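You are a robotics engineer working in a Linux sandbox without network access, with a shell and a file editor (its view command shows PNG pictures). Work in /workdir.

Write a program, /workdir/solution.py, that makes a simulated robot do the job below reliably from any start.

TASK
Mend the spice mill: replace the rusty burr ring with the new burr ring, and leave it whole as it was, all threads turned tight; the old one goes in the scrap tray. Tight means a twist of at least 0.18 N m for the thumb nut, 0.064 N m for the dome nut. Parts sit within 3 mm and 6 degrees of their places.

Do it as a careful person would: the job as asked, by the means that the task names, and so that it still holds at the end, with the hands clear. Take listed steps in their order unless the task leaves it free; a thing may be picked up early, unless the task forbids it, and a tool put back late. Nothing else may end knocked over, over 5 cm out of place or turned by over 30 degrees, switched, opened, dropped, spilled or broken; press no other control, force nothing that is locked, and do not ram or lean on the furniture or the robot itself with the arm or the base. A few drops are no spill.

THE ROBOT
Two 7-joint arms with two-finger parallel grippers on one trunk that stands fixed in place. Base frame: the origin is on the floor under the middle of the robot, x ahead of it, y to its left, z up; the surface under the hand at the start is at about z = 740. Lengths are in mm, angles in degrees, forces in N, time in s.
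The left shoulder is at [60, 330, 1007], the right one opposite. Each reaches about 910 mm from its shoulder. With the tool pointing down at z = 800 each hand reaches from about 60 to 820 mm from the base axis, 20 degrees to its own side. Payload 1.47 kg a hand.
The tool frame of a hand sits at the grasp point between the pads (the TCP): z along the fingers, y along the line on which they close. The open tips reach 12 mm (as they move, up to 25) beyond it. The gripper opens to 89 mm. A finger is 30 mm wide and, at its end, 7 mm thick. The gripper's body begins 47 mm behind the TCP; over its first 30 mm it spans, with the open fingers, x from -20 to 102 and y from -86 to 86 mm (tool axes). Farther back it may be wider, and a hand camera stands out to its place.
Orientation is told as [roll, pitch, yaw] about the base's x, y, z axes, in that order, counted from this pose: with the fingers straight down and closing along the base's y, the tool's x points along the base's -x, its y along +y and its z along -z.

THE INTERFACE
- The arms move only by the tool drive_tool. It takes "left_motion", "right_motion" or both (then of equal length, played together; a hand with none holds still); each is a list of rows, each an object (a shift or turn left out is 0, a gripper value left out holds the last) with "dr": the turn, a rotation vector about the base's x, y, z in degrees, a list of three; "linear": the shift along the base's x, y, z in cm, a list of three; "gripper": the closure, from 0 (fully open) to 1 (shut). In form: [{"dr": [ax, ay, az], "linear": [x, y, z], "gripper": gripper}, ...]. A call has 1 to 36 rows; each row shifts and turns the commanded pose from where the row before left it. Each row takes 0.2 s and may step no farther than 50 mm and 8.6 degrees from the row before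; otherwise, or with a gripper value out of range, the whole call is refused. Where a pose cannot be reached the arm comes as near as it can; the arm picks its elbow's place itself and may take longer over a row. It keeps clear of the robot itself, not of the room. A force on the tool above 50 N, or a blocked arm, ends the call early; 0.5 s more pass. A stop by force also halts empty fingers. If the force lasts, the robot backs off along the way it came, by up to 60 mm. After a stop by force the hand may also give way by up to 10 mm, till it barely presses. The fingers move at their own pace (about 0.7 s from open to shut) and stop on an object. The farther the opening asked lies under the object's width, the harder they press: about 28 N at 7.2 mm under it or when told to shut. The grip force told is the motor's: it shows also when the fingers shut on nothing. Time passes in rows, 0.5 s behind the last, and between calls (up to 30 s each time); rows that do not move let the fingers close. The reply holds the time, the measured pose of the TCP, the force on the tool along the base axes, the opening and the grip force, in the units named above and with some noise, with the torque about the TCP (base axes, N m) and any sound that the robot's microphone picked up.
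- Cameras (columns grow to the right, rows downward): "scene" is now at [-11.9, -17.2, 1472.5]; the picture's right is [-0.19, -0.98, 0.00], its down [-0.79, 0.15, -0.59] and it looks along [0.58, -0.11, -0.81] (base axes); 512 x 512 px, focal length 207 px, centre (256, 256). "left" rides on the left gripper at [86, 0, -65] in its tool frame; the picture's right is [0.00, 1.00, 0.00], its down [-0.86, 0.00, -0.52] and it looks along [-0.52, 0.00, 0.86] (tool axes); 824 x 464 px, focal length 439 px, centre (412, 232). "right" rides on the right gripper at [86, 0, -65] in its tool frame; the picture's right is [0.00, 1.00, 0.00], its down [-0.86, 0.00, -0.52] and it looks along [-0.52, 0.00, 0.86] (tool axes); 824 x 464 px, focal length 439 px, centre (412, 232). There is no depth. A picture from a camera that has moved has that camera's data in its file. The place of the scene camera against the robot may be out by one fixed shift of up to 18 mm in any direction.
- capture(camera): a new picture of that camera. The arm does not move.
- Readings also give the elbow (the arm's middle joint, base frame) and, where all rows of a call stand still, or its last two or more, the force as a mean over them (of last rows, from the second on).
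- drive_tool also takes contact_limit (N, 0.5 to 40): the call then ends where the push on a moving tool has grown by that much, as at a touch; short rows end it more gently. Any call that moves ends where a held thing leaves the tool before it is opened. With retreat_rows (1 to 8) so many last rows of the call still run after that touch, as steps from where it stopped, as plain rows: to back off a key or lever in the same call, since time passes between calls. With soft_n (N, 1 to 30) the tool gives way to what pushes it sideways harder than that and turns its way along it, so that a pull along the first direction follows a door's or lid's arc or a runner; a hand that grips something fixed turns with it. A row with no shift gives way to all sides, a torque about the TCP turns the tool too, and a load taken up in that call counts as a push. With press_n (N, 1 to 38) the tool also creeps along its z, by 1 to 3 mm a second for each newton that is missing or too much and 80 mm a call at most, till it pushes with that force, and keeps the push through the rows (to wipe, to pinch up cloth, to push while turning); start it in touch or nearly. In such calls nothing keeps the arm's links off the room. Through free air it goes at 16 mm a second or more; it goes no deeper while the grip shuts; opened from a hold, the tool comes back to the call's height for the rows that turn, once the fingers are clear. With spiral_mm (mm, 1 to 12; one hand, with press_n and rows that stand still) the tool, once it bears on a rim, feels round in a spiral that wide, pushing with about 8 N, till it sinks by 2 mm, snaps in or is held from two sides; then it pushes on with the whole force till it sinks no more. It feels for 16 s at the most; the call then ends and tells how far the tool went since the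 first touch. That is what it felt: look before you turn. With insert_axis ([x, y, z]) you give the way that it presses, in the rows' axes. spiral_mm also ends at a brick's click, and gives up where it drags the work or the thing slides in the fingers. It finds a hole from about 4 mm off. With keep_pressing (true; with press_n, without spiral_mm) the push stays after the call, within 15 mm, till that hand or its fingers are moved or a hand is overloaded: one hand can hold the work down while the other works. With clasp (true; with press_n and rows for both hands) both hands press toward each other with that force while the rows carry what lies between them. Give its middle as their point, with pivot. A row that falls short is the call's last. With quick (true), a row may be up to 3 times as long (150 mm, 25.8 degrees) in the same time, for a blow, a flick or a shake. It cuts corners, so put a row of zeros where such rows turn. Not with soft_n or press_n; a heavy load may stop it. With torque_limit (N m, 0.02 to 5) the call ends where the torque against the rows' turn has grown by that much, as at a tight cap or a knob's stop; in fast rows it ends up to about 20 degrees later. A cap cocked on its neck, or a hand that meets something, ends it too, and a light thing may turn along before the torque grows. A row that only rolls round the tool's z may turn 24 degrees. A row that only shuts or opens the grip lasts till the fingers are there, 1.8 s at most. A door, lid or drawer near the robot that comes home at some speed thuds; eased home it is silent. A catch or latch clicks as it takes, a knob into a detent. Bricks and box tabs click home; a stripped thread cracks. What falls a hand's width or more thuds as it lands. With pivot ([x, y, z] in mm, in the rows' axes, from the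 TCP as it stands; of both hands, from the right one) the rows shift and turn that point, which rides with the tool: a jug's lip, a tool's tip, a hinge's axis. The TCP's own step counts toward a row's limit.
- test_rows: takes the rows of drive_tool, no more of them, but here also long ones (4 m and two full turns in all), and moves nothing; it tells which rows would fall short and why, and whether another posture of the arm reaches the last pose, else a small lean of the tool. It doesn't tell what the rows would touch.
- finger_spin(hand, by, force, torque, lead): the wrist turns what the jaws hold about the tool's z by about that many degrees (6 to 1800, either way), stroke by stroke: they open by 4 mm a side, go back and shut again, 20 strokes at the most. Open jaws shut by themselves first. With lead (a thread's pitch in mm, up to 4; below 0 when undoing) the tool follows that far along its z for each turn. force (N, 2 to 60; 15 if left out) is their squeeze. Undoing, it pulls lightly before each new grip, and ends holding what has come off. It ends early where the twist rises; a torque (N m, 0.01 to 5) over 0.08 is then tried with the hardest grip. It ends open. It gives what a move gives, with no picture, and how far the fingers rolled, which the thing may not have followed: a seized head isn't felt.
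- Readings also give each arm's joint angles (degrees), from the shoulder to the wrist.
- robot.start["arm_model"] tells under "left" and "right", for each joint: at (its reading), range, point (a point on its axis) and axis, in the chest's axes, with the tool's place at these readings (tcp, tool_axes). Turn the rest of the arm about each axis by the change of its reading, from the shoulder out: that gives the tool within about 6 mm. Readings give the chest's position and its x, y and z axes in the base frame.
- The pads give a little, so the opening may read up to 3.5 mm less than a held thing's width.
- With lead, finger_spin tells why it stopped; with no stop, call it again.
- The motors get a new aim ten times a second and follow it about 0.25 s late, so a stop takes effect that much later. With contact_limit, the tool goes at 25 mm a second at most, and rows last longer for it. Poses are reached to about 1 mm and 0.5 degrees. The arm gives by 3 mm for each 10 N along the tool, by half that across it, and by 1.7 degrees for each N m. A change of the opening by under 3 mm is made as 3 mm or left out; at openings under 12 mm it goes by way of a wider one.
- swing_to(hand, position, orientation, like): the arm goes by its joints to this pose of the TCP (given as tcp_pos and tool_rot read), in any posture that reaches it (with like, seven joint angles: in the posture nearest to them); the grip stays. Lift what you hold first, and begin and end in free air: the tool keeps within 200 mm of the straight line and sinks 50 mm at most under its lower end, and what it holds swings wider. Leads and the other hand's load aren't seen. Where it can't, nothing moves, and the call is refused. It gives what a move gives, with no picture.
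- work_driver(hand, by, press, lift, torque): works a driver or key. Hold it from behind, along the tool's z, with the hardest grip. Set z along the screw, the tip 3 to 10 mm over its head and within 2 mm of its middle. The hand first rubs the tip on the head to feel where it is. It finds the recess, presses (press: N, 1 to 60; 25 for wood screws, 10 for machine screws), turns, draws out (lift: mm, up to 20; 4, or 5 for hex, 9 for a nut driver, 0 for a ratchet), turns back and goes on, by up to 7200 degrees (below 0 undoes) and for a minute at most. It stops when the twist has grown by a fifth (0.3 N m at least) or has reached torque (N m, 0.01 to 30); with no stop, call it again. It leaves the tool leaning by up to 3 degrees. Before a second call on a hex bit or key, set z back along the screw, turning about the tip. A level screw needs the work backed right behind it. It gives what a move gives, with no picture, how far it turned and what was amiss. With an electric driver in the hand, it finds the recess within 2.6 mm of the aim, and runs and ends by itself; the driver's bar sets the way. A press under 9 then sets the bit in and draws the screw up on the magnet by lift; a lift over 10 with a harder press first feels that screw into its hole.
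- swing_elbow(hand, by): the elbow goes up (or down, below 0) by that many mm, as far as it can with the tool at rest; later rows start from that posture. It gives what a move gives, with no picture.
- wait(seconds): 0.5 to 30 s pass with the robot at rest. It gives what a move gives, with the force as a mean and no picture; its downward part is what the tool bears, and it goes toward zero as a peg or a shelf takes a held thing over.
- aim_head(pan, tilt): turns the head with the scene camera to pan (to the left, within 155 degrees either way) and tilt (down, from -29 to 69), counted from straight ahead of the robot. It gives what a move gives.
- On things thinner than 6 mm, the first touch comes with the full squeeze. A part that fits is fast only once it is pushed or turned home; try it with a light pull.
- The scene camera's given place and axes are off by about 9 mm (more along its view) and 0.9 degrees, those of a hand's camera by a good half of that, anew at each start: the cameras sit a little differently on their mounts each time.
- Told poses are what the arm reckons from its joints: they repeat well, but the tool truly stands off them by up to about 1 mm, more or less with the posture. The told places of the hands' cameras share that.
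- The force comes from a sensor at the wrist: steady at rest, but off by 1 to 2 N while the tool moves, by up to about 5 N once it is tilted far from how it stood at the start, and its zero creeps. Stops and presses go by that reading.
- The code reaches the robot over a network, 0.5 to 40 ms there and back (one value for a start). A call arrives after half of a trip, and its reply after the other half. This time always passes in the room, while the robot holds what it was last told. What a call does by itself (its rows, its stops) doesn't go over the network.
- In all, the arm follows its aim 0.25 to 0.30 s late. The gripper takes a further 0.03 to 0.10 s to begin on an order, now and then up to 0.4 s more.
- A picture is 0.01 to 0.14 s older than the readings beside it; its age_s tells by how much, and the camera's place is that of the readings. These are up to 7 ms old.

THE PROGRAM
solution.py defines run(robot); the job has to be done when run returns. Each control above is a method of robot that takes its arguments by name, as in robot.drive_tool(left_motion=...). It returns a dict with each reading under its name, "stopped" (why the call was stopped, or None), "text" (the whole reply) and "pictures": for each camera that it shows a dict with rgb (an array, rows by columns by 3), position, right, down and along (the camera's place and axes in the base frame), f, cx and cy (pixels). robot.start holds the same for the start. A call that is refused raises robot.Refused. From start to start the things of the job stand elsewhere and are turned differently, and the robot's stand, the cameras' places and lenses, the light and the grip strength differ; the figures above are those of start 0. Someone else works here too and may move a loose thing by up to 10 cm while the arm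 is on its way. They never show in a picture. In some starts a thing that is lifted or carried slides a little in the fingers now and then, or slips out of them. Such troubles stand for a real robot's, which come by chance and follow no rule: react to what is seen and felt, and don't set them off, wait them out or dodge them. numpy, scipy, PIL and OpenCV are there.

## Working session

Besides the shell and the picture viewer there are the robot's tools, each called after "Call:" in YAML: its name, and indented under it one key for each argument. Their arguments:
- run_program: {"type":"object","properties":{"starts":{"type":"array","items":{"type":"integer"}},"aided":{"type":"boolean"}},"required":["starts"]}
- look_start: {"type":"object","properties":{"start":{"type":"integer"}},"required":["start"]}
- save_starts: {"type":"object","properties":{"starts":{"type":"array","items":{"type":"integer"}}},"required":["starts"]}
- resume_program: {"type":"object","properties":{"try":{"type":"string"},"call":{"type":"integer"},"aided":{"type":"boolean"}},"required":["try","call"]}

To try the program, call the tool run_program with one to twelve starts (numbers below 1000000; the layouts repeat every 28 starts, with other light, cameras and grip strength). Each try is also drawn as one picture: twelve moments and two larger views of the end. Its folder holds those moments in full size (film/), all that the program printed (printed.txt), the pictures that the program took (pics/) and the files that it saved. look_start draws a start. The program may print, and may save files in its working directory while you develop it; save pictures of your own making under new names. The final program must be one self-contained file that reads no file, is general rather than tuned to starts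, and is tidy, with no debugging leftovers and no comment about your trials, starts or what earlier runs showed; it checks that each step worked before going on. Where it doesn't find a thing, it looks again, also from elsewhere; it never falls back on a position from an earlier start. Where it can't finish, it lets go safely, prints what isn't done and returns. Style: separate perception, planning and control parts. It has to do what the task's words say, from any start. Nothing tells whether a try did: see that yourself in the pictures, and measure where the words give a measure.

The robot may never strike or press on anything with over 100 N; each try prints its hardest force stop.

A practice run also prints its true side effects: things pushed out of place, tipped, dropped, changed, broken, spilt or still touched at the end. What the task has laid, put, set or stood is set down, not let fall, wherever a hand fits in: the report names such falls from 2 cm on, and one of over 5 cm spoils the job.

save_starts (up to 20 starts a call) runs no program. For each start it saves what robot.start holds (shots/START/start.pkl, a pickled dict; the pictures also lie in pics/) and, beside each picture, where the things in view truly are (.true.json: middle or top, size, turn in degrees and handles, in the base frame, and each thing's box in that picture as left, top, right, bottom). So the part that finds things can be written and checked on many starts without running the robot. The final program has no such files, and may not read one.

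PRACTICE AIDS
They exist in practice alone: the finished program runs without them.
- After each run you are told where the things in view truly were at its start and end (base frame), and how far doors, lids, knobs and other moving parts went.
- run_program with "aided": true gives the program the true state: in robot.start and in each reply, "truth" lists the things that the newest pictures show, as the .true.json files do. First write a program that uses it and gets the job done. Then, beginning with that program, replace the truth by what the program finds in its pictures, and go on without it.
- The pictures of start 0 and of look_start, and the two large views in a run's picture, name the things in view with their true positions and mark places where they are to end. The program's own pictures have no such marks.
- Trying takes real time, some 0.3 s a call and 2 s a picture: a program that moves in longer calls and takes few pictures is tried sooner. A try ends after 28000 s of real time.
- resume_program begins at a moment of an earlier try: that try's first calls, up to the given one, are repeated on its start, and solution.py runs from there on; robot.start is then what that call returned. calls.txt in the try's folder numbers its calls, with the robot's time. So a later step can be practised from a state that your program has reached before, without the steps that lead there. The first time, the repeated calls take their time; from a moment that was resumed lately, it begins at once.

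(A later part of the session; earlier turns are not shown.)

Call:
run_program:
  starts: [13,10,23,41,38,51,12,24]
  aided: true

```text
start 13: the program ran to its end; ended at 1177 s after 639 calls; force stops 0; side effects: none; picture: runs/016_start13/film.png
truly, at the start (base frame, mm): spice drawer middle [555.0, 45.0, 771.0], turned -180.0 degrees; burr spindle middle [555.0, 20.0, 861.0], turned -180.0 degrees; new burr ring middle [746.0, -48.0, 753.0], turned 47.0 degrees; hopper middle [555.0, 20.0, 858.0], turned -180.0 degrees; crank handle middle [513.0, 20.0, 912.0], turned -180.0 degrees; thumb nut middle [607.0, 72.0, 833.0], turned -180.0 degrees; thumb nut middle [503.0, -32.0, 833.0], turned -180.0 degrees; dome nut middle [555.0, 20.0, 911.0], turned -180.0 degrees; rusty burr ring middle [555.0, 20.0, 823.0], turned -180.0 degrees; scrap tray top [386.0, -81.0, 744.0], turned 180.0 degrees; spice mill box middle [555.0, 20.0, 790.0], turned -180.0 degrees; mill leaflet middle [575.0, -258.0, 873.0], turned -180.0 degrees; scrap tray middle [386.0, -81.0, 753.0], turned 180.0 degrees
truly, at the end (base frame, mm): spice drawer middle [554.0, 45.0, 771.0], turned 180.0 degrees; burr spindle middle [555.0, 19.0, 861.0], turned 155.0 degrees; new burr ring middle [555.0, 20.0, 823.0], turned 60.0 degrees; hopper middle [555.0, 19.0, 858.0], turned 180.0 degrees; crank handle middle [534.0, 150.0, 760.0], turned -180.0 degrees; thumb nut middle [502.0, -32.0, 833.0], turned -3.0 degrees; dome nut middle [555.0, 19.0, 911.0], turned -26.0 degrees; rusty burr ring middle [385.0, -81.0, 757.0], turned 180.0 degrees; scrap tray top [386.0, -81.0, 744.0], turned 180.0 degrees; spice mill box middle [554.0, 20.0, 790.0], turned 180.0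 degrees; scrap tray middle [386.0, -81.0, 753.0], turned 180.0 degrees; mill leaflet middle [575.0, -258.0, 873.0], turned -180.0 degrees; treat beaker middle [895.0, -70.0, 782.0], turned -180.0 degrees; treat beaker middle [895.0, -160.0, 782.0], turned -180.0 degrees

start 10: the program ran to its end; ended at 1218 s after 638 calls; force stops 0; side effects: none; picture: runs/016_start10/film.png
truly, at the start (base frame, mm): spice drawer middle [605.0, 195.0, 771.0], turned -180.0 degrees; burr spindle middle [605.0, 170.0, 861.0], turned -180.0 degrees; new burr ring middle [768.0, 128.0, 753.0], turned -129.0 degrees; hopper middle [605.0, 170.0, 858.0], turned -180.0 degrees; crank handle middle [563.0, 170.0, 912.0], turned -180.0 degrees; thumb nut middle [657.0, 222.0, 833.0], turned -180.0 degrees; thumb nut middle [553.0, 118.0, 833.0], turned -180.0 degrees; dome nut middle [605.0, 170.0, 911.0], turned -180.0 degrees; rusty burr ring middle [605.0, 170.0, 823.0], turned 180.0 degrees; scrap tray top [412.0, 80.0, 744.0], turned -162.0 degrees; mill leaflet middle [625.0, -109.0, 873.0], turned -180.0 degrees; scrap tray middle [412.0, 80.0, 753.0], turned -162.0 degrees; spice mill box middle [605.0, 170.0, 790.0], turned -180.0 degrees
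truly, at the end (base frame, mm): burr spindle middle [605.0, 170.0, 861.0], turned -76.0 degrees; new burr ring middle [604.0, 170.0, 823.0], turned -120.0 degrees; hopper middle [605.0, 170.0, 858.0], turned 179.0 degrees; crank handle middle [586.0, 300.0, 760.0], turned -180.0 degrees; thumb nut middle [552.0, 118.0, 833.0], turned 1.0 degrees; dome nut middle [606.0, 170.0, 911.0], turned 119.0 degrees; rusty burr ring middle [411.0, 80.0, 757.0], turned 180.0 degrees; scrap tray top [412.0, 80.0, 744.0], turned -162.0 degrees; spice mill box middle [605.0, 170.0, 790.0], turned 180.0 degrees; mill leaflet middle [625.0, -109.0, 873.0], turned -180.0 degrees; scrap tray middle [412.0, 80.0, 753.0], turned -162.0 degrees; treat beaker middle [945.0, 170.0, 782.0], turned -180.0 degrees; treat beaker middle [945.0, 80.0, 782.0], turned -180.0 degrees; treat beaker middle [945.0, -10.0, 782.0], turned -180.0 degrees

start 23: the program crashed; ended at 461 s after 168 calls; force stops 0; side effects: none; picture: runs/016_start23/film.png
truly, at the start (base frame, mm): spice drawer middle [605.0, 145.0, 771.0], turned -180.0 degrees; burr spindle middle [605.0, 120.0, 861.0], turned -180.0 degrees; new burr ring middle [755.0, 122.0, 753.0], turned -137.0 degrees; hopper middle [605.0, 120.0, 858.0], turned -180.0 degrees; crank handle middle [563.0, 120.0, 912.0], turned -180.0 degrees; thumb nut middle [657.0, 172.0, 833.0], turned -180.0 degrees; thumb nut middle [553.0, 68.0, 833.0], turned -180.0 degrees; dome nut middle [605.0, 120.0, 911.0], turned -180.0 degrees; rusty burr ring middle [605.0, 120.0, 823.0], turned 180.0 degrees; scrap tray top [428.0, 89.0, 744.0], turned 176.0 degrees; mill leaflet middle [625.0, -159.0, 873.0], turned -180.0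 degrees; spice mill box middle [605.0, 120.0, 790.0], turned -180.0 degrees; scrap tray middle [428.0, 89.0, 753.0], turned 176.0 degrees
truly, at the end (base frame, mm): 
Traceback (most recent call last):
  File "solution.py", line 284, in run
    log('== ring in'); n=rig.tr('new burr')[0]; y=n['yaw']+30; y=150+wrap(y-150,60)
                         ~~~~~~~~~~~~~~~~~~^^^
IndexError: list index out of range

start 41: the program crashed; ended at 555 s after 227 calls; force stops 0; side effects: spice nut0 is still touched; spice hopper is still touched; picture: runs/016_start41/film.png
truly, at the start (base frame, mm): spice drawer middle [555.0, 45.0, 771.0], turned -180.0 degrees; burr spindle middle [555.0, 20.0, 861.0], turned -180.0 degrees; new burr ring middle [746.0, -48.0, 753.0], turned 47.0 degrees; hopper middle [555.0, 20.0, 858.0], turned -180.0 degrees; crank handle middle [513.0, 20.0, 912.0], turned -180.0 degrees; thumb nut middle [607.0, 72.0, 833.0], turned -180.0 degrees; thumb nut middle [503.0, -32.0, 833.0], turned -180.0 degrees; dome nut middle [555.0, 20.0, 911.0], turned -180.0 degrees; rusty burr ring middle [555.0, 20.0, 823.0], turned -180.0 degrees; scrap tray top [386.0, -81.0, 744.0], turned 180.0 degrees; scrap tray middle [386.0, -81.0, 753.0], turned 180.0 degrees; mill leaflet middle [575.0, -258.0, 873.0], turned -180.0 degrees; spice mill box middle [555.0, 20.0, 790.0], turned -180.0 degrees
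truly, at the end (base frame, mm): spice drawer middle [555.0, 45.0, 771.0], turned 180.0 degrees; burr spindle middle [514.0, 41.0, 829.0], turned -132.0 degrees; hopper middle [560.0, 21.0, 868.0], turned -178.0 degrees; crank handle middle [533.0, 151.0, 760.0], turned -179.0 degrees; thumb nut middle [607.0, 72.0, 839.0], turned -61.0 degrees; thumb nut middle [703.0, 145.0, 747.0], turned -159.0 degrees; dome nut middle [613.0, 149.0, 750.0], turned -26.0 degrees; rusty burr ring middle [387.0, -81.0, 757.0], turned -180.0 degrees; scrap tray top [386.0, -81.0, 744.0], turned 180.0 degrees; spice mill box middle [555.0, 21.0, 790.0], turned 180.0 degrees; scrap tray middle [386.0, -81.0, 753.0], turned 180.0 degrees; treat beaker middle [895.0, 20.0, 782.0], turned -180.0 degrees; mill leaflet middle [575.0, -258.0, 873.0], turned -180.0 degrees; treat beaker middle [895.0, -70.0, 782.0], turned -180.0 degrees; treat beaker middle [895.0, -160.0, 782.0], turned -180.0 degrees
Traceback (most recent call last):
  File "solution.py", line 295, in run
    screw(a,rig,80,26,'thumb',0.26); a.grip(35); a.by(40); a.snap('thumb_done%d'%i)
    ~~~~~^^^^^^^^^^^^^^^^^^^^^^^^^^
  File "solution.py", line 239, in screw
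    h.drive([G(dia+9)]+h.roll((y0-y)%360 if st else span)+[{'linear':[0,0,-span/3600]}])
                               ^^
UnboundLocalError: cannot access local variable 'y0' where it is not associated with a value

start 38: the program ran to its end; ended at 1078 s after 547 calls; force stops 0; side effects: none; picture: runs/016_start38/film.png
truly, at the start (base frame, mm): spice drawer middle [605.0, 195.0, 771.0], turned -180.0 degrees; burr spindle middle [605.0, 170.0, 861.0], turned -180.0 degrees; new burr ring middle [768.0, 128.0, 753.0], turned -129.0 degrees; hopper middle [605.0, 170.0, 858.0], turned -180.0 degrees; crank handle middle [563.0, 170.0, 912.0], turned -180.0 degrees; thumb nut middle [657.0, 222.0, 833.0], turned -180.0 degrees; thumb nut middle [553.0, 118.0, 833.0], turned -180.0 degrees; dome nut middle [604.0, 170.0, 911.0], turned -180.0 degrees; rusty burr ring middle [605.0, 170.0, 823.0], turned -180.0 degrees; scrap tray top [412.0, 80.0, 744.0], turned -162.0 degrees; scrap tray middle [412.0, 80.0, 753.0], turned -162.0 degrees; mill leaflet middle [625.0, -108.0, 873.0], turned -180.0 degrees; spice mill box middle [605.0, 170.0, 790.0], turned -180.0 degrees
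truly, at the end (base frame, mm): spice drawer middle [603.0, 196.0, 771.0], turned -180.0 degrees; burr spindle middle [603.0, 171.0, 861.0], turned 155.0 degrees; new burr ring middle [604.0, 171.0, 823.0], turned -120.0 degrees; hopper middle [603.0, 171.0, 858.0], turned -180.0 degrees; crank handle middle [567.0, 194.0, 912.0], turned 148.0 degrees; thumb nut middle [655.0, 224.0, 836.0], turned -122.0 degrees; thumb nut middle [552.0, 119.0, 833.0], turned 4.0 degrees; dome nut middle [602.0, 172.0, 911.0], turned 155.0 degrees; rusty burr ring middle [412.0, 81.0, 757.0], turned 180.0 degrees; scrap tray top [412.0, 80.0, 744.0], turned -162.0 degrees; spice mill box middle [604.0, 171.0, 790.0], turned -180.0 degrees; mill leaflet middle [625.0, -108.0, 873.0], turned -180.0 degrees; scrap tray middle [412.0, 80.0, 753.0], turned -162.0 degrees; treat beaker middle [945.0, 170.0, 782.0], turned -180.0 degrees; treat beaker middle [945.0, 80.0, 782.0], turned -180.0 degrees

start 51: the program crashed; ended at 458 s after 159 calls; force stops 0; side effects: none; picture: runs/016_start51/film.png
truly, at the start (base frame, mm): spice drawer middle [605.0, 145.0, 771.0], turned -180.0 degrees; burr spindle middle [605.0, 120.0, 861.0], turned -180.0 degrees; new burr ring middle [755.0, 122.0, 753.0], turned -137.0 degrees; hopper middle [605.0, 120.0, 858.0], turned -180.0 degrees; crank handle middle [563.0, 120.0, 912.0], turned -180.0 degrees; thumb nut middle [657.0, 172.0, 833.0], turned -180.0 degrees; thumb nut middle [553.0, 68.0, 833.0], turned -180.0 degrees; dome nut middle [605.0, 120.0, 911.0], turned -180.0 degrees; rusty burr ring middle [605.0, 120.0, 823.0], turned 180.0 degrees; scrap tray top [428.0, 89.0, 744.0], turned 176.0 degrees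; scrap tray middle [428.0, 89.0, 753.0], turned 176.0 degrees; spice mill box middle [605.0, 120.0, 790.0], turned -180.0 degrees
truly, at the end (base frame, mm): spice drawer middle [605.0, 145.0, 771.0], turned 180.0 degrees; burr spindle middle [605.0, 120.0, 861.0], turned -175.0 degrees; new burr ring middle [755.0, 122.0, 753.0], turned -137.0 degrees; hopper middle [425.0, 225.0, 776.0], turned 180.0 degrees; crank handle middle [584.0, 250.0, 760.0], turned -180.0 degrees; thumb nut middle [710.0, 245.0, 747.0], turned 22.0 degrees; thumb nut middle [743.0, 242.0, 747.0], turned 174.0 degrees; dome nut middle [666.0, 244.0, 750.0], turned -27.0 degrees; rusty burr ring middle [428.0, 89.0, 757.0], turned 180.0 degrees; scrap tray top [428.0, 89.0, 744.0], turned 176.0 degrees; spice mill box middle [605.0, 120.0, 790.0], turned 180.0 degrees; scrap tray middle [428.0, 89.0, 753.0], turned 176.0 degrees; mill leaflet middle [625.0, -159.0, 873.0], turned -180.0 degrees; treat beaker middle [945.0, 120.0, 782.0], turned -180.0 degrees; treat beaker middle [945.0, 30.0, 782.0], turned -180.0 degrees; treat beaker middle [945.0, -60.0, 782.0], turned -180.0 degrees
Traceback (most recent call last):
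  File "solution.py", line 284, in run
    log('== ring in'); n=rig.tr('new burr')[0]; y=n['yaw']+30; y=150+wrap(y-150,60)
                         ~~~~~~~~~~~~~~~~~~^^^
IndexError: list index out of range

start 12: the program crashed; ended at 454 s after 159 calls; force stops 0; side effects: spice nut1 on the floor; picture: runs/016_start12/film.png
truly, at the start (base frame, mm): spice drawer middle [605.0, 145.0, 771.0], turned -180.0 degrees; burr spindle middle [605.0, 120.0, 861.0], turned -180.0 degrees; new burr ring middle [761.0, 150.0, 753.0], turned -111.0 degrees; hopper middle [605.0, 120.0, 858.0], turned -180.0 degrees; crank handle middle [563.0, 120.0, 912.0], turned -180.0 degrees; thumb nut middle [657.0, 172.0, 833.0], turned -180.0 degrees; thumb nut middle [553.0, 68.0, 833.0], turned -180.0 degrees; dome nut middle [604.0, 120.0, 911.0], turned -180.0 degrees; rusty burr ring middle [605.0, 120.0, 823.0], turned -180.0 degrees; scrap tray top [438.0, 86.0, 744.0], turned -169.0 degrees; mill leaflet middle [625.0, -158.0, 873.0], turned -180.0 degrees; spice mill box middle [605.0, 120.0, 790.0], turned -180.0 degrees; scrap tray middle [438.0, 86.0, 753.0], turned -169.0 degrees
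truly, at the end (base frame, mm): spice drawer middle [605.0, 145.0, 771.0], turned -180.0 degrees; burr spindle middle [605.0, 120.0, 861.0], turned -180.0 degrees; new burr ring middle [761.0, 150.0, 753.0], turned -111.0 degrees; hopper middle [426.0, 226.0, 776.0], turned -180.0 degrees; crank handle middle [585.0, 249.0, 760.0], turned -180.0 degrees; thumb nut middle [709.0, 245.0, 747.0], turned 24.0 degrees; dome nut middle [665.0, 246.0, 750.0], turned -24.0 degrees; rusty burr ring middle [438.0, 86.0, 757.0], turned 180.0 degrees; scrap tray top [438.0, 86.0, 744.0], turned -169.0 degrees; spice mill box middle [605.0, 120.0, 790.0], turned -180.0 degrees; scrap tray middle [438.0, 86.0, 753.0], turned -169.0 degrees; mill leaflet middle [625.0, -158.0, 873.0], turned -180.0 degrees; treat beaker middle [945.0, 120.0, 782.0], turned -180.0 degrees; treat beaker middle [945.0, 30.0, 782.0], turned -180.0 degrees; treat beaker middle [945.0, -60.0, 782.0], turned -180.0 degrees
Traceback (most recent call last):
  File "solution.py", line 284, in run
    log('== ring in'); n=rig.tr('new burr')[0]; y=n['yaw']+30; y=150+wrap(y-150,60)
                         ~~~~~~~~~~~~~~~~~~^^^
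IndexError: list index out of range

start 24: the program ran to its end; ended at 1166 s after 649 calls; force stops 1, the hardest at 50 N; side effects: none; picture: runs/016_start24/film.png
truly, at the start (base frame, mm): spice drawer middle [555.0, 145.0, 771.0], turned -180.0 degrees; burr spindle middle [555.0, 120.0, 861.0], turned -180.0 degrees; new burr ring middle [792.0, 101.0, 753.0], turned 6.0 degrees; hopper middle [555.0, 120.0, 858.0], turned -180.0 degrees; crank handle middle [513.0, 120.0, 912.0], turned -180.0 degrees; thumb nut middle [607.0, 172.0, 833.0], turned -180.0 degrees; thumb nut middle [503.0, 68.0, 833.0], turned -180.0 degrees; dome nut middle [554.0, 120.0, 911.0], turned -180.0 degrees; rusty burr ring middle [555.0, 120.0, 823.0], turned -180.0 degrees; scrap tray top [391.0, 94.0, 744.0], turned 179.0 degrees; mill leaflet middle [575.0, -158.0, 873.0], turned -180.0 degrees; scrap tray middle [391.0, 94.0, 753.0], turned 179.0 degrees; spice mill box middle [555.0, 120.0, 790.0], turned -180.0 degrees
truly, at the end (base frame, mm): burr spindle middle [554.0, 121.0, 861.0], turned 174.0 degrees; new burr ring middle [554.0, 121.0, 823.0], turned -1.0 degrees; hopper middle [554.0, 121.0, 858.0], turned 180.0 degrees; crank handle middle [512.0, 120.0, 912.0], turned -179.0 degrees; thumb nut middle [607.0, 173.0, 833.0], turned -134.0 degrees; thumb nut middle [502.0, 69.0, 833.0], turned 9.0 degrees; dome nut middle [553.0, 121.0, 911.0], turned 12.0 degrees; rusty burr ring middle [390.0, 95.0, 757.0], turned 180.0 degrees; scrap tray top [391.0, 94.0, 744.0], turned 179.0 degrees; spice mill box middle [554.0, 121.0, 790.0], turned 180.0 degrees; scrap tray middle [391.0, 94.0, 753.0], turned 179.0 degrees; mill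 leaflet middle [575.0, -158.0, 873.0], turned -180.0 degrees; treat beaker middle [895.0, 120.0, 782.0], turned -180.0 degrees; treat beaker middle [895.0, 30.0, 782.0], turned -180.0 degrees; treat beaker middle [895.0, -60.0, 782.0], turned -180.0 degrees
```

```bash
cd /workdir/runs; for s in 13 10 23 41 38 51 12 24; do echo "#### $s"; grep -E "^==|  ! " 016_start$s/log.txt | cut -c1-230 | sed -E 's/   ! //' | awk '/^==/{h=$0; next}{print h " | " $0}' | grep -v -E "torque against|push on the tool|touch" | head -12; done; grep -h "  ! " 016_start24/log.txt | cut -c1-200 | head -20
```

```text
#### 13
== dome off | 33 ["stopped in row 4 (left hand): the force on the tool changed by as much as was asked; the commanded pose now lies on the row's line, as far along as the tool got"]
== dome off | 44 ["stopped in row 10 (left hand): the force on the tool changed by as much as was asked; the commanded pose now lies on the row's line, as far along as the tool got"]
== crank off | 61 ["stopped in row 9 (left hand): the force on the tool changed by as much as was asked; the commanded pose now lies on the row's line, as far along as the tool got"]
== thumb off 0 | 78 ["stopped in row 3 (left hand): the force on the tool changed by as much as was asked; the commanded pose now lies on the row's line, as far along as the tool got"]
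== thumb off 0 | 88 ["stopped in row 10 (left hand): the force on the tool changed by as much as was asked; the commanded pose now lies on the row's line, as far along as the tool got"]
== thumb off 1 | 106 ["stopped in row 3 (left hand): the force on the tool changed by as much as was asked; the commanded pose now lies on the row's line, as far along as the tool got"]
== thumb off 1 | 117 ["stopped in row 10 (left hand): the force on the tool changed by as much as was asked; the commanded pose now lies on the row's line, as far along as the tool got"]
== hopper off | 131 ["stopped in row 9 (left hand): the force on the tool changed by as much as was asked; the commanded pose now lies on the row's line, as far along as the tool got"]
== ring out | 140 ["stopped in row 6 (left hand): the force on the tool changed by as much as was asked; the commanded pose now lies on the row's line, as far along as the tool got"]
== ring out | 149 ["stopped in row 5 (left hand): the force on the tool changed by as much as was asked; the commanded pose now lies on the row's line, as far along as the tool got"]
== ring in | 175 ["stopped in row 13 (left hand): the force on the tool changed by as much as was asked; the commanded pose now lies on the row's line, as far along as the tool got"]
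== hopper on | 201 ["stopped in row 4 (left hand): the force on the tool changed by as much as was asked; the commanded pose now lies on the row's line, as far along as the tool got"]
#### 10
== dome off | 33 ["stopped in row 3 (left hand): the force on the tool changed by as much as was asked; the commanded pose now lies on the row's line, as far along as the tool got"]
== dome off | 44 ['stops so far: 1', 'stopped in row 5 (left hand): the arm was blocked (arm near the other arm); the commanded pose is now the measured one']
== dome off | 45 ['stops so far: 1']
== dome off | 46 ['stops so far: 1']
== crank off | 47 ['stops so far: 1']
== crank off | 48 ['stops so far: 1']
== crank off | 50 ['stops so far: 1']
== crank off | 51 ['stops so far: 1']
== crank off | 52 ['stops so far: 1']
== crank off | 53 ['stops so far: 1']
== crank off | 54 ['stops so far: 1']
== crank off | 55 ['stops so far: 1']
#### 23
 | 2 ['left hand out of reach, approached as far as the arm can: row 8 (row 8: joint 7 at its end (1 is at the shoulder); short by 21.0 mm and 2.0 degrees)']
 | 17 ['right hand out of reach, approached as far as the arm can: row 8 (row 8: the arm would meet the other arm; short by 19.0 mm and 3.0 degrees)']
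 | 20 ['right hand out of reach, approached as far as the arm can: row 6 (row 6: the arm would meet the other arm; short by 6.0 mm and 1.0 degrees)']
== dome off | 38 ["stopped in row 5 (left hand): the force on the tool changed by as much as was asked; the commanded pose now lies on the row's line, as far along as the tool got"]
== dome off | 41 ['stopped in row 11 (left hand): the held thing left the tool; the commanded pose is now the measured one']
== dome off | 43 ["stopped in row 6 (left hand): the force on the tool changed by as much as was asked; the commanded pose now lies on the row's line, as far along as the tool got"]
== dome off | 46 ['left hand out of reach, approached as far as the arm can: row 9 (row 9: joint 7 at its end (1 is at the shoulder); short by 0.0 mm and 6.0 degrees)', 'stopped in row 9 (left hand): the held thing left the tool; the comma
== crank off | 70 ["stopped in row 10 (left hand): the force on the tool changed by as much as was asked; the commanded pose now lies on the row's line, as far along as the tool got"]
== thumb off 0 | 87 ["stopped in row 3 (left hand): the force on the tool changed by as much as was asked; the commanded pose now lies on the row's line, as far along as the tool got"]
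== thumb off 0 | 97 ["stopped in row 10 (left hand): the force on the tool changed by as much as was asked; the commanded pose now lies on the row's line, as far along as the tool got"]
== thumb off 1 | 115 ["stopped in row 3 (left hand): the force on the tool changed by as much as was asked; the commanded pose now lies on the row's line, as far along as the tool got"]
== thumb off 1 | 125 ['left hand out of reach, approached as far as the arm can: row 1 (row 1: the arm is stretched; short by 5.0 mm and 4.0 degrees)']
#### 41
== dome off | 33 ["stopped in row 3 (left hand): the force on the tool changed by as much as was asked; the commanded pose now lies on the row's line, as far along as the tool got"]
== dome off | 44 ["stopped in row 10 (left hand): the force on the tool changed by as much as was asked; the commanded pose now lies on the row's line, as far along as the tool got"]
== crank off | 61 ["stopped in row 7 (left hand): the force on the tool changed by as much as was asked; the commanded pose now lies on the row's line, as far along as the tool got"]
== thumb off 0 | 78 ["stopped in row 3 (left hand): the force on the tool changed by as much as was asked; the commanded pose now lies on the row's line, as far along as the tool got"]
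== thumb off 0 | 88 ["stopped in row 10 (left hand): the force on the tool changed by as much as was asked; the commanded pose now lies on the row's line, as far along as the tool got"]
== thumb off 1 | 106 ["stopped in row 3 (left hand): the force on the tool changed by as much as was asked; the commanded pose now lies on the row's line, as far along as the tool got"]
== thumb off 1 | 117 ["stopped in row 10 (left hand): the force on the tool changed by as much as was asked; the commanded pose now lies on the row's line, as far along as the tool got"]
== hopper off | 131 ["stopped in row 8 (left hand): the force on the tool changed by as much as was asked; the commanded pose now lies on the row's line, as far along as the tool got"]
== ring out | 140 ["stopped in row 6 (left hand): the force on the tool changed by as much as was asked; the commanded pose now lies on the row's line, as far along as the tool got"]
== ring out | 149 ["stopped in row 6 (left hand): the force on the tool changed by as much as was asked; the commanded pose now lies on the row's line, as far along as the tool got"]
== ring in | 160 ['left hand out of reach, approached as far as the arm can: row 7 (row 7: joint 1 at its end (1 is at the shoulder); short by 7.0 mm and 1.0 degrees)']
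== ring in | 168 ['left hand out of reach, approached as far as the arm can: row 9 (row 9: joint 1 at its end (1 is at the shoulder); short by 14.0 mm and 0.0 degrees)']
#### 38
 | 17 ['right hand out of reach, approached as far as the arm can: row 11 (row 11: the arm would meet the other arm; short by 7.0 mm and 1.0 degrees)']
 | 20 ['right hand out of reach, approached as far as the arm can: row 1 (row 1: the arm would meet the other arm; short by 10.0 mm and 1.0 degrees)']
== dome off | 33 ["stopped in row 3 (left hand): the force on the tool changed by as much as was asked; the commanded pose now lies on the row's line, as far along as the tool got"]
== dome off | 38 ["stopped in row 4 (left hand): the force on the tool changed by as much as was asked; the commanded pose now lies on the row's line, as far along as the tool got"]
== dome off | 43 ["stopped in row 3 (left hand): the force on the tool changed by as much as was asked; the commanded pose now lies on the row's line, as far along as the tool got"]
== dome off | 48 ['stopped in row 6 (left hand): the held thing left the tool; the commanded pose is now the measured one']
== dome off | 52 ['stopped in row 1 (left hand): the held thing left the tool; the commanded pose is now the measured one']
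== crank off | 76 ["stopped in row 9 (left hand): the force on the tool changed by as much as was asked; the commanded pose now lies on the row's line, as far along as the tool got"]
== thumb off 0 | 93 ["stopped in row 3 (left hand): the force on the tool changed by as much as was asked; the commanded pose now lies on the row's line, as far along as the tool got"]
== thumb off 0 | 103 ["stopped in row 10 (left hand): the force on the tool changed by as much as was asked; the commanded pose now lies on the row's line, as far along as the tool got"]
== thumb off 1 | 121 ["stopped in row 3 (left hand): the force on the tool changed by as much as was asked; the commanded pose now lies on the row's line, as far along as the tool got"]
== thumb off 1 | 132 ["stopped in row 10 (left hand): the force on the tool changed by as much as was asked; the commanded pose now lies on the row's line, as far along as the tool got"]
#### 51
== dome off | 33 ["stopped in row 4 (left hand): the force on the tool changed by as much as was asked; the commanded pose now lies on the row's line, as far along as the tool got"]
== dome off | 44 ["stopped in row 11 (left hand): the force on the tool changed by as much as was asked; the commanded pose now lies on the row's line, as far along as the tool got"]
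== crank off | 61 ["stopped in row 6 (left hand): the force on the tool changed by as much as was asked; the commanded pose now lies on the row's line, as far along as the tool got"]
== thumb off 0 | 78 ["stopped in row 3 (left hand): the force on the tool changed by as much as was asked; the commanded pose now lies on the row's line, as far along as the tool got"]
== thumb off 0 | 88 ["stopped in row 10 (left hand): the force on the tool changed by as much as was asked; the commanded pose now lies on the row's line, as far along as the tool got"]
== thumb off 1 | 106 ["stopped in row 3 (left hand): the force on the tool changed by as much as was asked; the commanded pose now lies on the row's line, as far along as the tool got"]
== thumb off 1 | 116 ['left hand out of reach, approached as far as the arm can: row 2 (row 2: the arm is stretched; short by 9.0 mm and 8.0 degrees)']
== thumb off 1 | 118 ['heard: thud']
== thumb off 1 | 119 ['left hand out of reach, approached as far as the arm can: row 1 (row 1: the arm is stretched; short by 17.0 mm and 0.0 degrees)']
== hopper off | 131 ["stopped in row 10 (left hand): the force on the tool changed by as much as was asked; the commanded pose now lies on the row's line, as far along as the tool got"]
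== ring out | 140 ["stopped in row 6 (left hand): the force on the tool changed by as much as was asked; the commanded pose now lies on the row's line, as far along as the tool got"]
== ring out | 149 ["stopped in row 3 (left hand): the force on the tool changed by as much as was asked; the commanded pose now lies on the row's line, as far along as the tool got"]
#### 12
== dome off | 33 ["stopped in row 3 (left hand): the force on the tool changed by as much as was asked; the commanded pose now lies on the row's line, as far along as the tool got"]
== dome off | 44 ["stopped in row 11 (left hand): the force on the tool changed by as much as was asked; the commanded pose now lies on the row's line, as far along as the tool got"]
== crank off | 61 ["stopped in row 7 (left hand): the force on the tool changed by as much as was asked; the commanded pose now lies on the row's line, as far along as the tool got"]
== thumb off 0 | 78 ["stopped in row 3 (left hand): the force on the tool changed by as much as was asked; the commanded pose now lies on the row's line, as far along as the tool got"]
== thumb off 0 | 88 ["stopped in row 10 (left hand): the force on the tool changed by as much as was asked; the commanded pose now lies on the row's line, as far along as the tool got"]
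== thumb off 1 | 106 ["stopped in row 3 (left hand): the force on the tool changed by as much as was asked; the commanded pose now lies on the row's line, as far along as the tool got"]
== thumb off 1 | 116 ['left hand out of reach, approached as far as the arm can: row 2 (row 2: the arm is stretched; short by 8.0 mm and 8.0 degrees)']
== thumb off 1 | 118 ['heard: thud']
== thumb off 1 | 119 ['left hand out of reach, approached as far as the arm can: row 1 (row 1: the arm is stretched; short by 6.0 mm and 0.0 degrees)', 'heard: thud, thud']
== hopper off | 131 ["stopped in row 9 (left hand): the force on the tool changed by as much as was asked; the commanded pose now lies on the row's line, as far along as the tool got"]
== ring out | 140 ["stopped in row 7 (left hand): the force on the tool changed by as much as was asked; the commanded pose now lies on the row's line, as far along as the tool got"]
== ring out | 149 ["stopped in row 6 (left hand): the force on the tool changed by as much as was asked; the commanded pose now lies on the row's line, as far along as the tool got"]
#### 24
== dome off | 33 ["stopped in row 3 (left hand): the force on the tool changed by as much as was asked; the commanded pose now lies on the row's line, as far along as the tool got"]
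== dome off | 44 ["stopped in row 10 (left hand): the force on the tool changed by as much as was asked; the commanded pose now lies on the row's line, as far along as the tool got"]
== crank off | 61 ["stopped in row 7 (left hand): the force on the tool changed by as much as was asked; the commanded pose now lies on the row's line, as far along as the tool got"]
== thumb off 0 | 68 ['stopped in row 4 (left hand): the held thing left the tool; the commanded pose is now the measured one']
== thumb off 0 | 83 ["stopped in row 10 (left hand): the force on the tool changed by as much as was asked; the commanded pose now lies on the row's line, as far along as the tool got"]
== thumb off 1 | 101 ["stopped in row 3 (left hand): the force on the tool changed by as much as was asked; the commanded pose now lies on the row's line, as far along as the tool got"]
== thumb off 1 | 112 ["stopped in row 10 (left hand): the force on the tool changed by as much as was asked; the commanded pose now lies on the row's line, as far along as the tool got"]
== hopper off | 126 ["stopped in row 10 (left hand): the force on the tool changed by as much as was asked; the commanded pose now lies on the row's line, as far along as the tool got"]
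== ring out | 135 ["stopped in row 6 (left hand): the force on the tool changed by as much as was asked; the commanded pose now lies on the row's line, as far along as the tool got"]
== ring out | 144 ["stopped in row 4 (left hand): the force on the tool changed by as much as was asked; the commanded pose now lies on the row's line, as far along as the tool got"]
== ring in | 170 ["stopped in row 14 (left hand): the force on the tool changed by as much as was asked; the commanded pose now lies on the row's line, as far along as the tool got"]
== hopper on | 196 ["stopped in row 7 (left hand): the force on the tool changed by as much as was asked; the commanded pose now lies on the row's line, as far along as the tool got"]
   ! 33 ["stopped in row 3 (left hand): the force on the tool changed by as much as was asked; the commanded pose now lies on the row's line, as far along as the tool got"]
   ! 44 ["stopped in row 10 (left hand): the force on the tool changed by as much as was asked; the commanded pose now lies on the row's line, as far along as the tool got"]
   ! 61 ["stopped in row 7 (left hand): the force on the tool changed by as much as was asked; the commanded pose now lies on the row's line, as far along as the tool got"]
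   ! 68 ['stopped in row 4 (left hand): the held thing left the tool; the commanded pose is now the measured one']
   ! 83 ["stopped in row 10 (left hand): the force on the tool changed by as much as was asked; the commanded pose now lies on the row's line, as far along as the tool got"]
   ! 101 ["stopped in row 3 (left hand): the force on the tool changed by as much as was asked; the commanded pose now lies on the row's line, as far along as the tool got"]
   ! 112 ["stopped in row 10 (left hand): the force on the tool changed by as much as was asked; the commanded pose now lies on the row's line, as far along as the tool got"]
   ! 126 ["stopped in row 10 (left hand): the force on the tool changed by as much as was asked; the commanded pose now lies on the row's line, as far along as the tool got"]
   ! 135 ["stopped in row 6 (left hand): the force on the tool changed by as much as was asked; the commanded pose now lies on the row's line, as far along as the tool got"]
   ! 144 ["stopped in row 4 (left hand): the force on the tool changed by as much as was asked; the commanded pose now lies on the row's line, as far along as the tool got"]
   ! 170 ["stopped in row 14 (left hand): the force on the tool changed by as much as was asked; the commanded pose now lies on the row's line, as far along as the tool got"]
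   ! 173 ['the left tool went since the first touch: [-1.0, 0.4, -6.0]', 'stopped in row 3 (left hand): it sank and bears again, or is held from two sides; the commanded pose is now the measured one']
   ! 196 ["stopped in row 7 (left hand): the force on the tool changed by as much as was asked; the commanded pose now lies on the row's line, as far along as the tool got"]
   ! 207 ["stopped in row 3 (left hand): the force on the tool changed by as much as was asked; the commanded pose now lies on the row's line, as far along as the tool got"]
   ! 212 ["stopped in row 12 (left hand): the force on the tool changed by as much as was asked; the commanded pose now lies on the row's line, as far along as the tool got"]
   ! 297 ['stopped in row 3 (left hand): the torque grew by the amount asked; the commanded pose is now the measured one']
   ! 369 ["stopped in row 8 (left hand): the force on the tool changed by as much as was asked; the commanded pose now lies on the row's line, as far along as the tool got"]
   ! 372 ['the left tool went since the first touch: [-0.8, 3.7, -8.1]', 'stopped in row 3 (left hand): it sank and bears again, or is held from two sides; the commanded pose is now the measured one']
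   ! 457 ['stopped in row 3 (left hand): the torque grew by the amount asked; the commanded pose is now the measured one']
   ! 525 ['stops so far: 1, the hardest at 50 N', 'stopped in row 1 (left hand): the force on the tool passed its limit at 50 N (the readings are from after the stop); the commanded pose is now the me
```

```bash
cd /workdir; ls; wc -l src/* dev/*.py; cat src/a_geometry.py
```

```text
dev
pics
runs
shots
solution.py
src
start0
  151 src/a_geometry.py
   87 src/b_things.py
  182 src/c_vision.py
   58 dev/base.py
   30 dev/dimfit.py
   76 dev/dims.py
   13 dev/e1.py
   26 dev/e10.py
   28 dev/e11.py
   27 dev/e12.py
   14 dev/e2.py
   17 dev/e3.py
   21 dev/e4.py
   24 dev/e5.py
   14 dev/e6.py
   30 dev/e7.py
   15 dev/e8.py
   25 dev/e9.py
   16 dev/f1.py
   16 dev/f2.py
   26 dev/f3.py
   28 dev/f4.py
   28 dev/geo.py
   10 dev/lay.py
   12 dev/lay2.py
  153 dev/mech.py
   10 dev/mont.py
   14 dev/show.py
 1151 total
"""Mends the spice mill: takes it apart, swaps the burr ring and puts it together again.

Parts of this file: geometry and the shapes of things, perception, planning, control, and the job.
Lengths are in mm, angles in degrees, forces in N; poses are 4 x 4 matrices.
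"""
import itertools

import cv2
import numpy as np
from scipy import ndimage
from scipy.spatial.transform import Rotation

# ======================================================================================
# Geometry
# ======================================================================================

UP = np.array([0.0, 0.0, 1.0])


def pose(position=(0, 0, 0), rotation=None):
    result = np.eye(4)
    result[:3, 3] = position
    if rotation is not None:
        result[:3, :3] = rotation
    return result


def shift(x=0.0, y=0.0, z=0.0):
    return pose((x, y, z))


def turn(axis, degrees):
    """A turn about 'x', 'y', 'z' or a unit vector through the origin."""
    axis = np.eye(3)['xyz'.index(axis)] if isinstance(axis, str) else np.asarray(axis, float)
    return pose(rotation=cv2.Rodrigues(axis * np.radians(degrees))[0])


def inverse(frame):
    return pose(-frame[:3, :3].T @ frame[:3, 3], frame[:3, :3].T)


def apply(frame, points):
    return np.asarray(points, float) @ frame[:3, :3].T + frame[:3, 3]


def nudge(step):
    """The pose of a small motion: a shift and a rotation vector in radians."""
    return pose(step[:3], cv2.Rodrigues(np.array(step[3:], float))[0])


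def turn_between(first, second):
    """The rotation vector, in degrees and base axes, from one pose to another."""
    return Rotation.from_matrix(second[:3, :3] @ first[:3, :3].T).as_rotvec(degrees=True)


def distance(first, second):
    return float(np.linalg.norm(first[:3, 3] - second[:3, 3]))


def wrap(degrees, period=360.0):
    return (degrees + period / 2) % period - period / 2


def bearing(vector):
    return float(np.degrees(np.arctan2(vector[1], vector[0])))


def heading(degrees):
    return np.array([np.cos(np.radians(degrees)), np.sin(np.radians(degrees)), 0.0])


def yaw_of(frame):
    return bearing(frame[:3, 1]) - 90


def tilt_of(frame):
    return float(np.degrees(np.arccos(np.clip(frame[2, 2], -1, 1))))


def upright(position, yaw=0.0):
    return pose(position) @ turn('z', yaw)


def attitude(yaw, lean=0.0):
    """The tool pointing down, with its body leant toward the yaw and its camera on the other side."""
    return turn('z', yaw) @ turn('y', lean + 180)


def circle(radius, corners=48, phase=0.0):
    angles = np.radians(phase + np.arange(corners) * 360 / corners)
    return np.reshape(radius, (-1, 1)) * np.column_stack([np.cos(angles), np.sin(angles)])


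def hexagon(across_flats, corners=6):
    """A hexagon with flats facing +x and -x, drawn with a multiple of six points."""
    angles = 30 + np.arange(corners) * 360 / corners
    return circle(across_flats / 2 / np.cos(np.radians(wrap(angles, 60))), corners, 30)


def rectangle(x0, x1, y0, y1):
    return np.array([[x1, y0], [x1, y1], [x0, y1], [x0, y0]], float)


class Shape:
    """A surface of flat faces, with each edge and the normals of the two faces that meet in it."""

    def __init__(self, triangles, edges, normals):
        self.triangles, self.edges, self.normals = triangles, edges, normals

    def __add__(self, other):
        return Shape(np.concatenate([self.triangles, other.triangles]), np.concatenate([self.edges, other.edges]),
                     np.concatenate([self.normals, other.normals]))

    def placed(self, frame):
        return Shape(apply(frame, self.triangles), apply(frame, self.edges), self.normals @ frame[:3, :3].T)

    def outline(self, eye, crease=40.0):
        """The edges that draw the shape for an eye: its silhouette and the creases that face the eye."""
        facing = np.einsum('nkj,nj->nk', self.normals, eye - self.edges.mean(1)) > 0
        sharp = np.sum(self.normals[:, 0] * self.normals[:, 1], 1) < np.cos(np.radians(crease))
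        return self.edges[(facing[:, 0] != facing[:, 1]) | (sharp & facing.all(1))]


def loft(loops, hollow=False):
    """A solid through (outline, height) loops that go up its outside, and down its bore if it is hollow."""
    rings = [np.column_stack([outline, np.full(len(outline), float(z))]) for outline, z in loops]
    if hollow:
        rings = [rings[-1]] + rings + [rings[0]]
    else:
        rings = [np.broadcast_to(rings[0].mean(0), rings[0].shape)] + rings
        rings.append(np.broadcast_to(rings[-1].mean(0), rings[-1].shape))
    rings = np.array(rings)
    ahead = np.roll(rings, -1, 1)
    a, b, c, d = rings[:-1], ahead[:-1], ahead[1:], rings[1:]
    normals = np.cross(c - a, d - b)
    normals /= np.linalg.norm(normals, axis=2, keepdims=True)
    first = 1 if hollow else 0
    edges = [np.stack([a[1:], b[1:]], 2), np.stack([a[first:], d[first:]], 2)]
    sides = [np.stack([normals[:-1], normals[1:]], 2), np.stack([normals, np.roll(normals, 1, 1)], 2)[first:]]
    triangles = np.concatenate([np.stack(corners, 2)[first:] for corners in ((a, b, c), (a, c, d))]).reshape(-1, 3, 3)
    areas = np.linalg.norm(np.cross(triangles[:, 1] - triangles[:, 0], triangles[:, 2] - triangles[:, 0]), axis=1)
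    return Shape(triangles[areas > 1e-6], np.concatenate(edges).reshape(-1, 2, 3),
                 np.concatenate(sides).reshape(-1, 2, 3))


def lathe(profile, corners=32, hollow=False):
    return loft([(circle(radius, corners), z) for radius, z in profile], hollow)


def prism(outline, z0, z1):
    return loft([(outline, z0), (outline, z1)])
```

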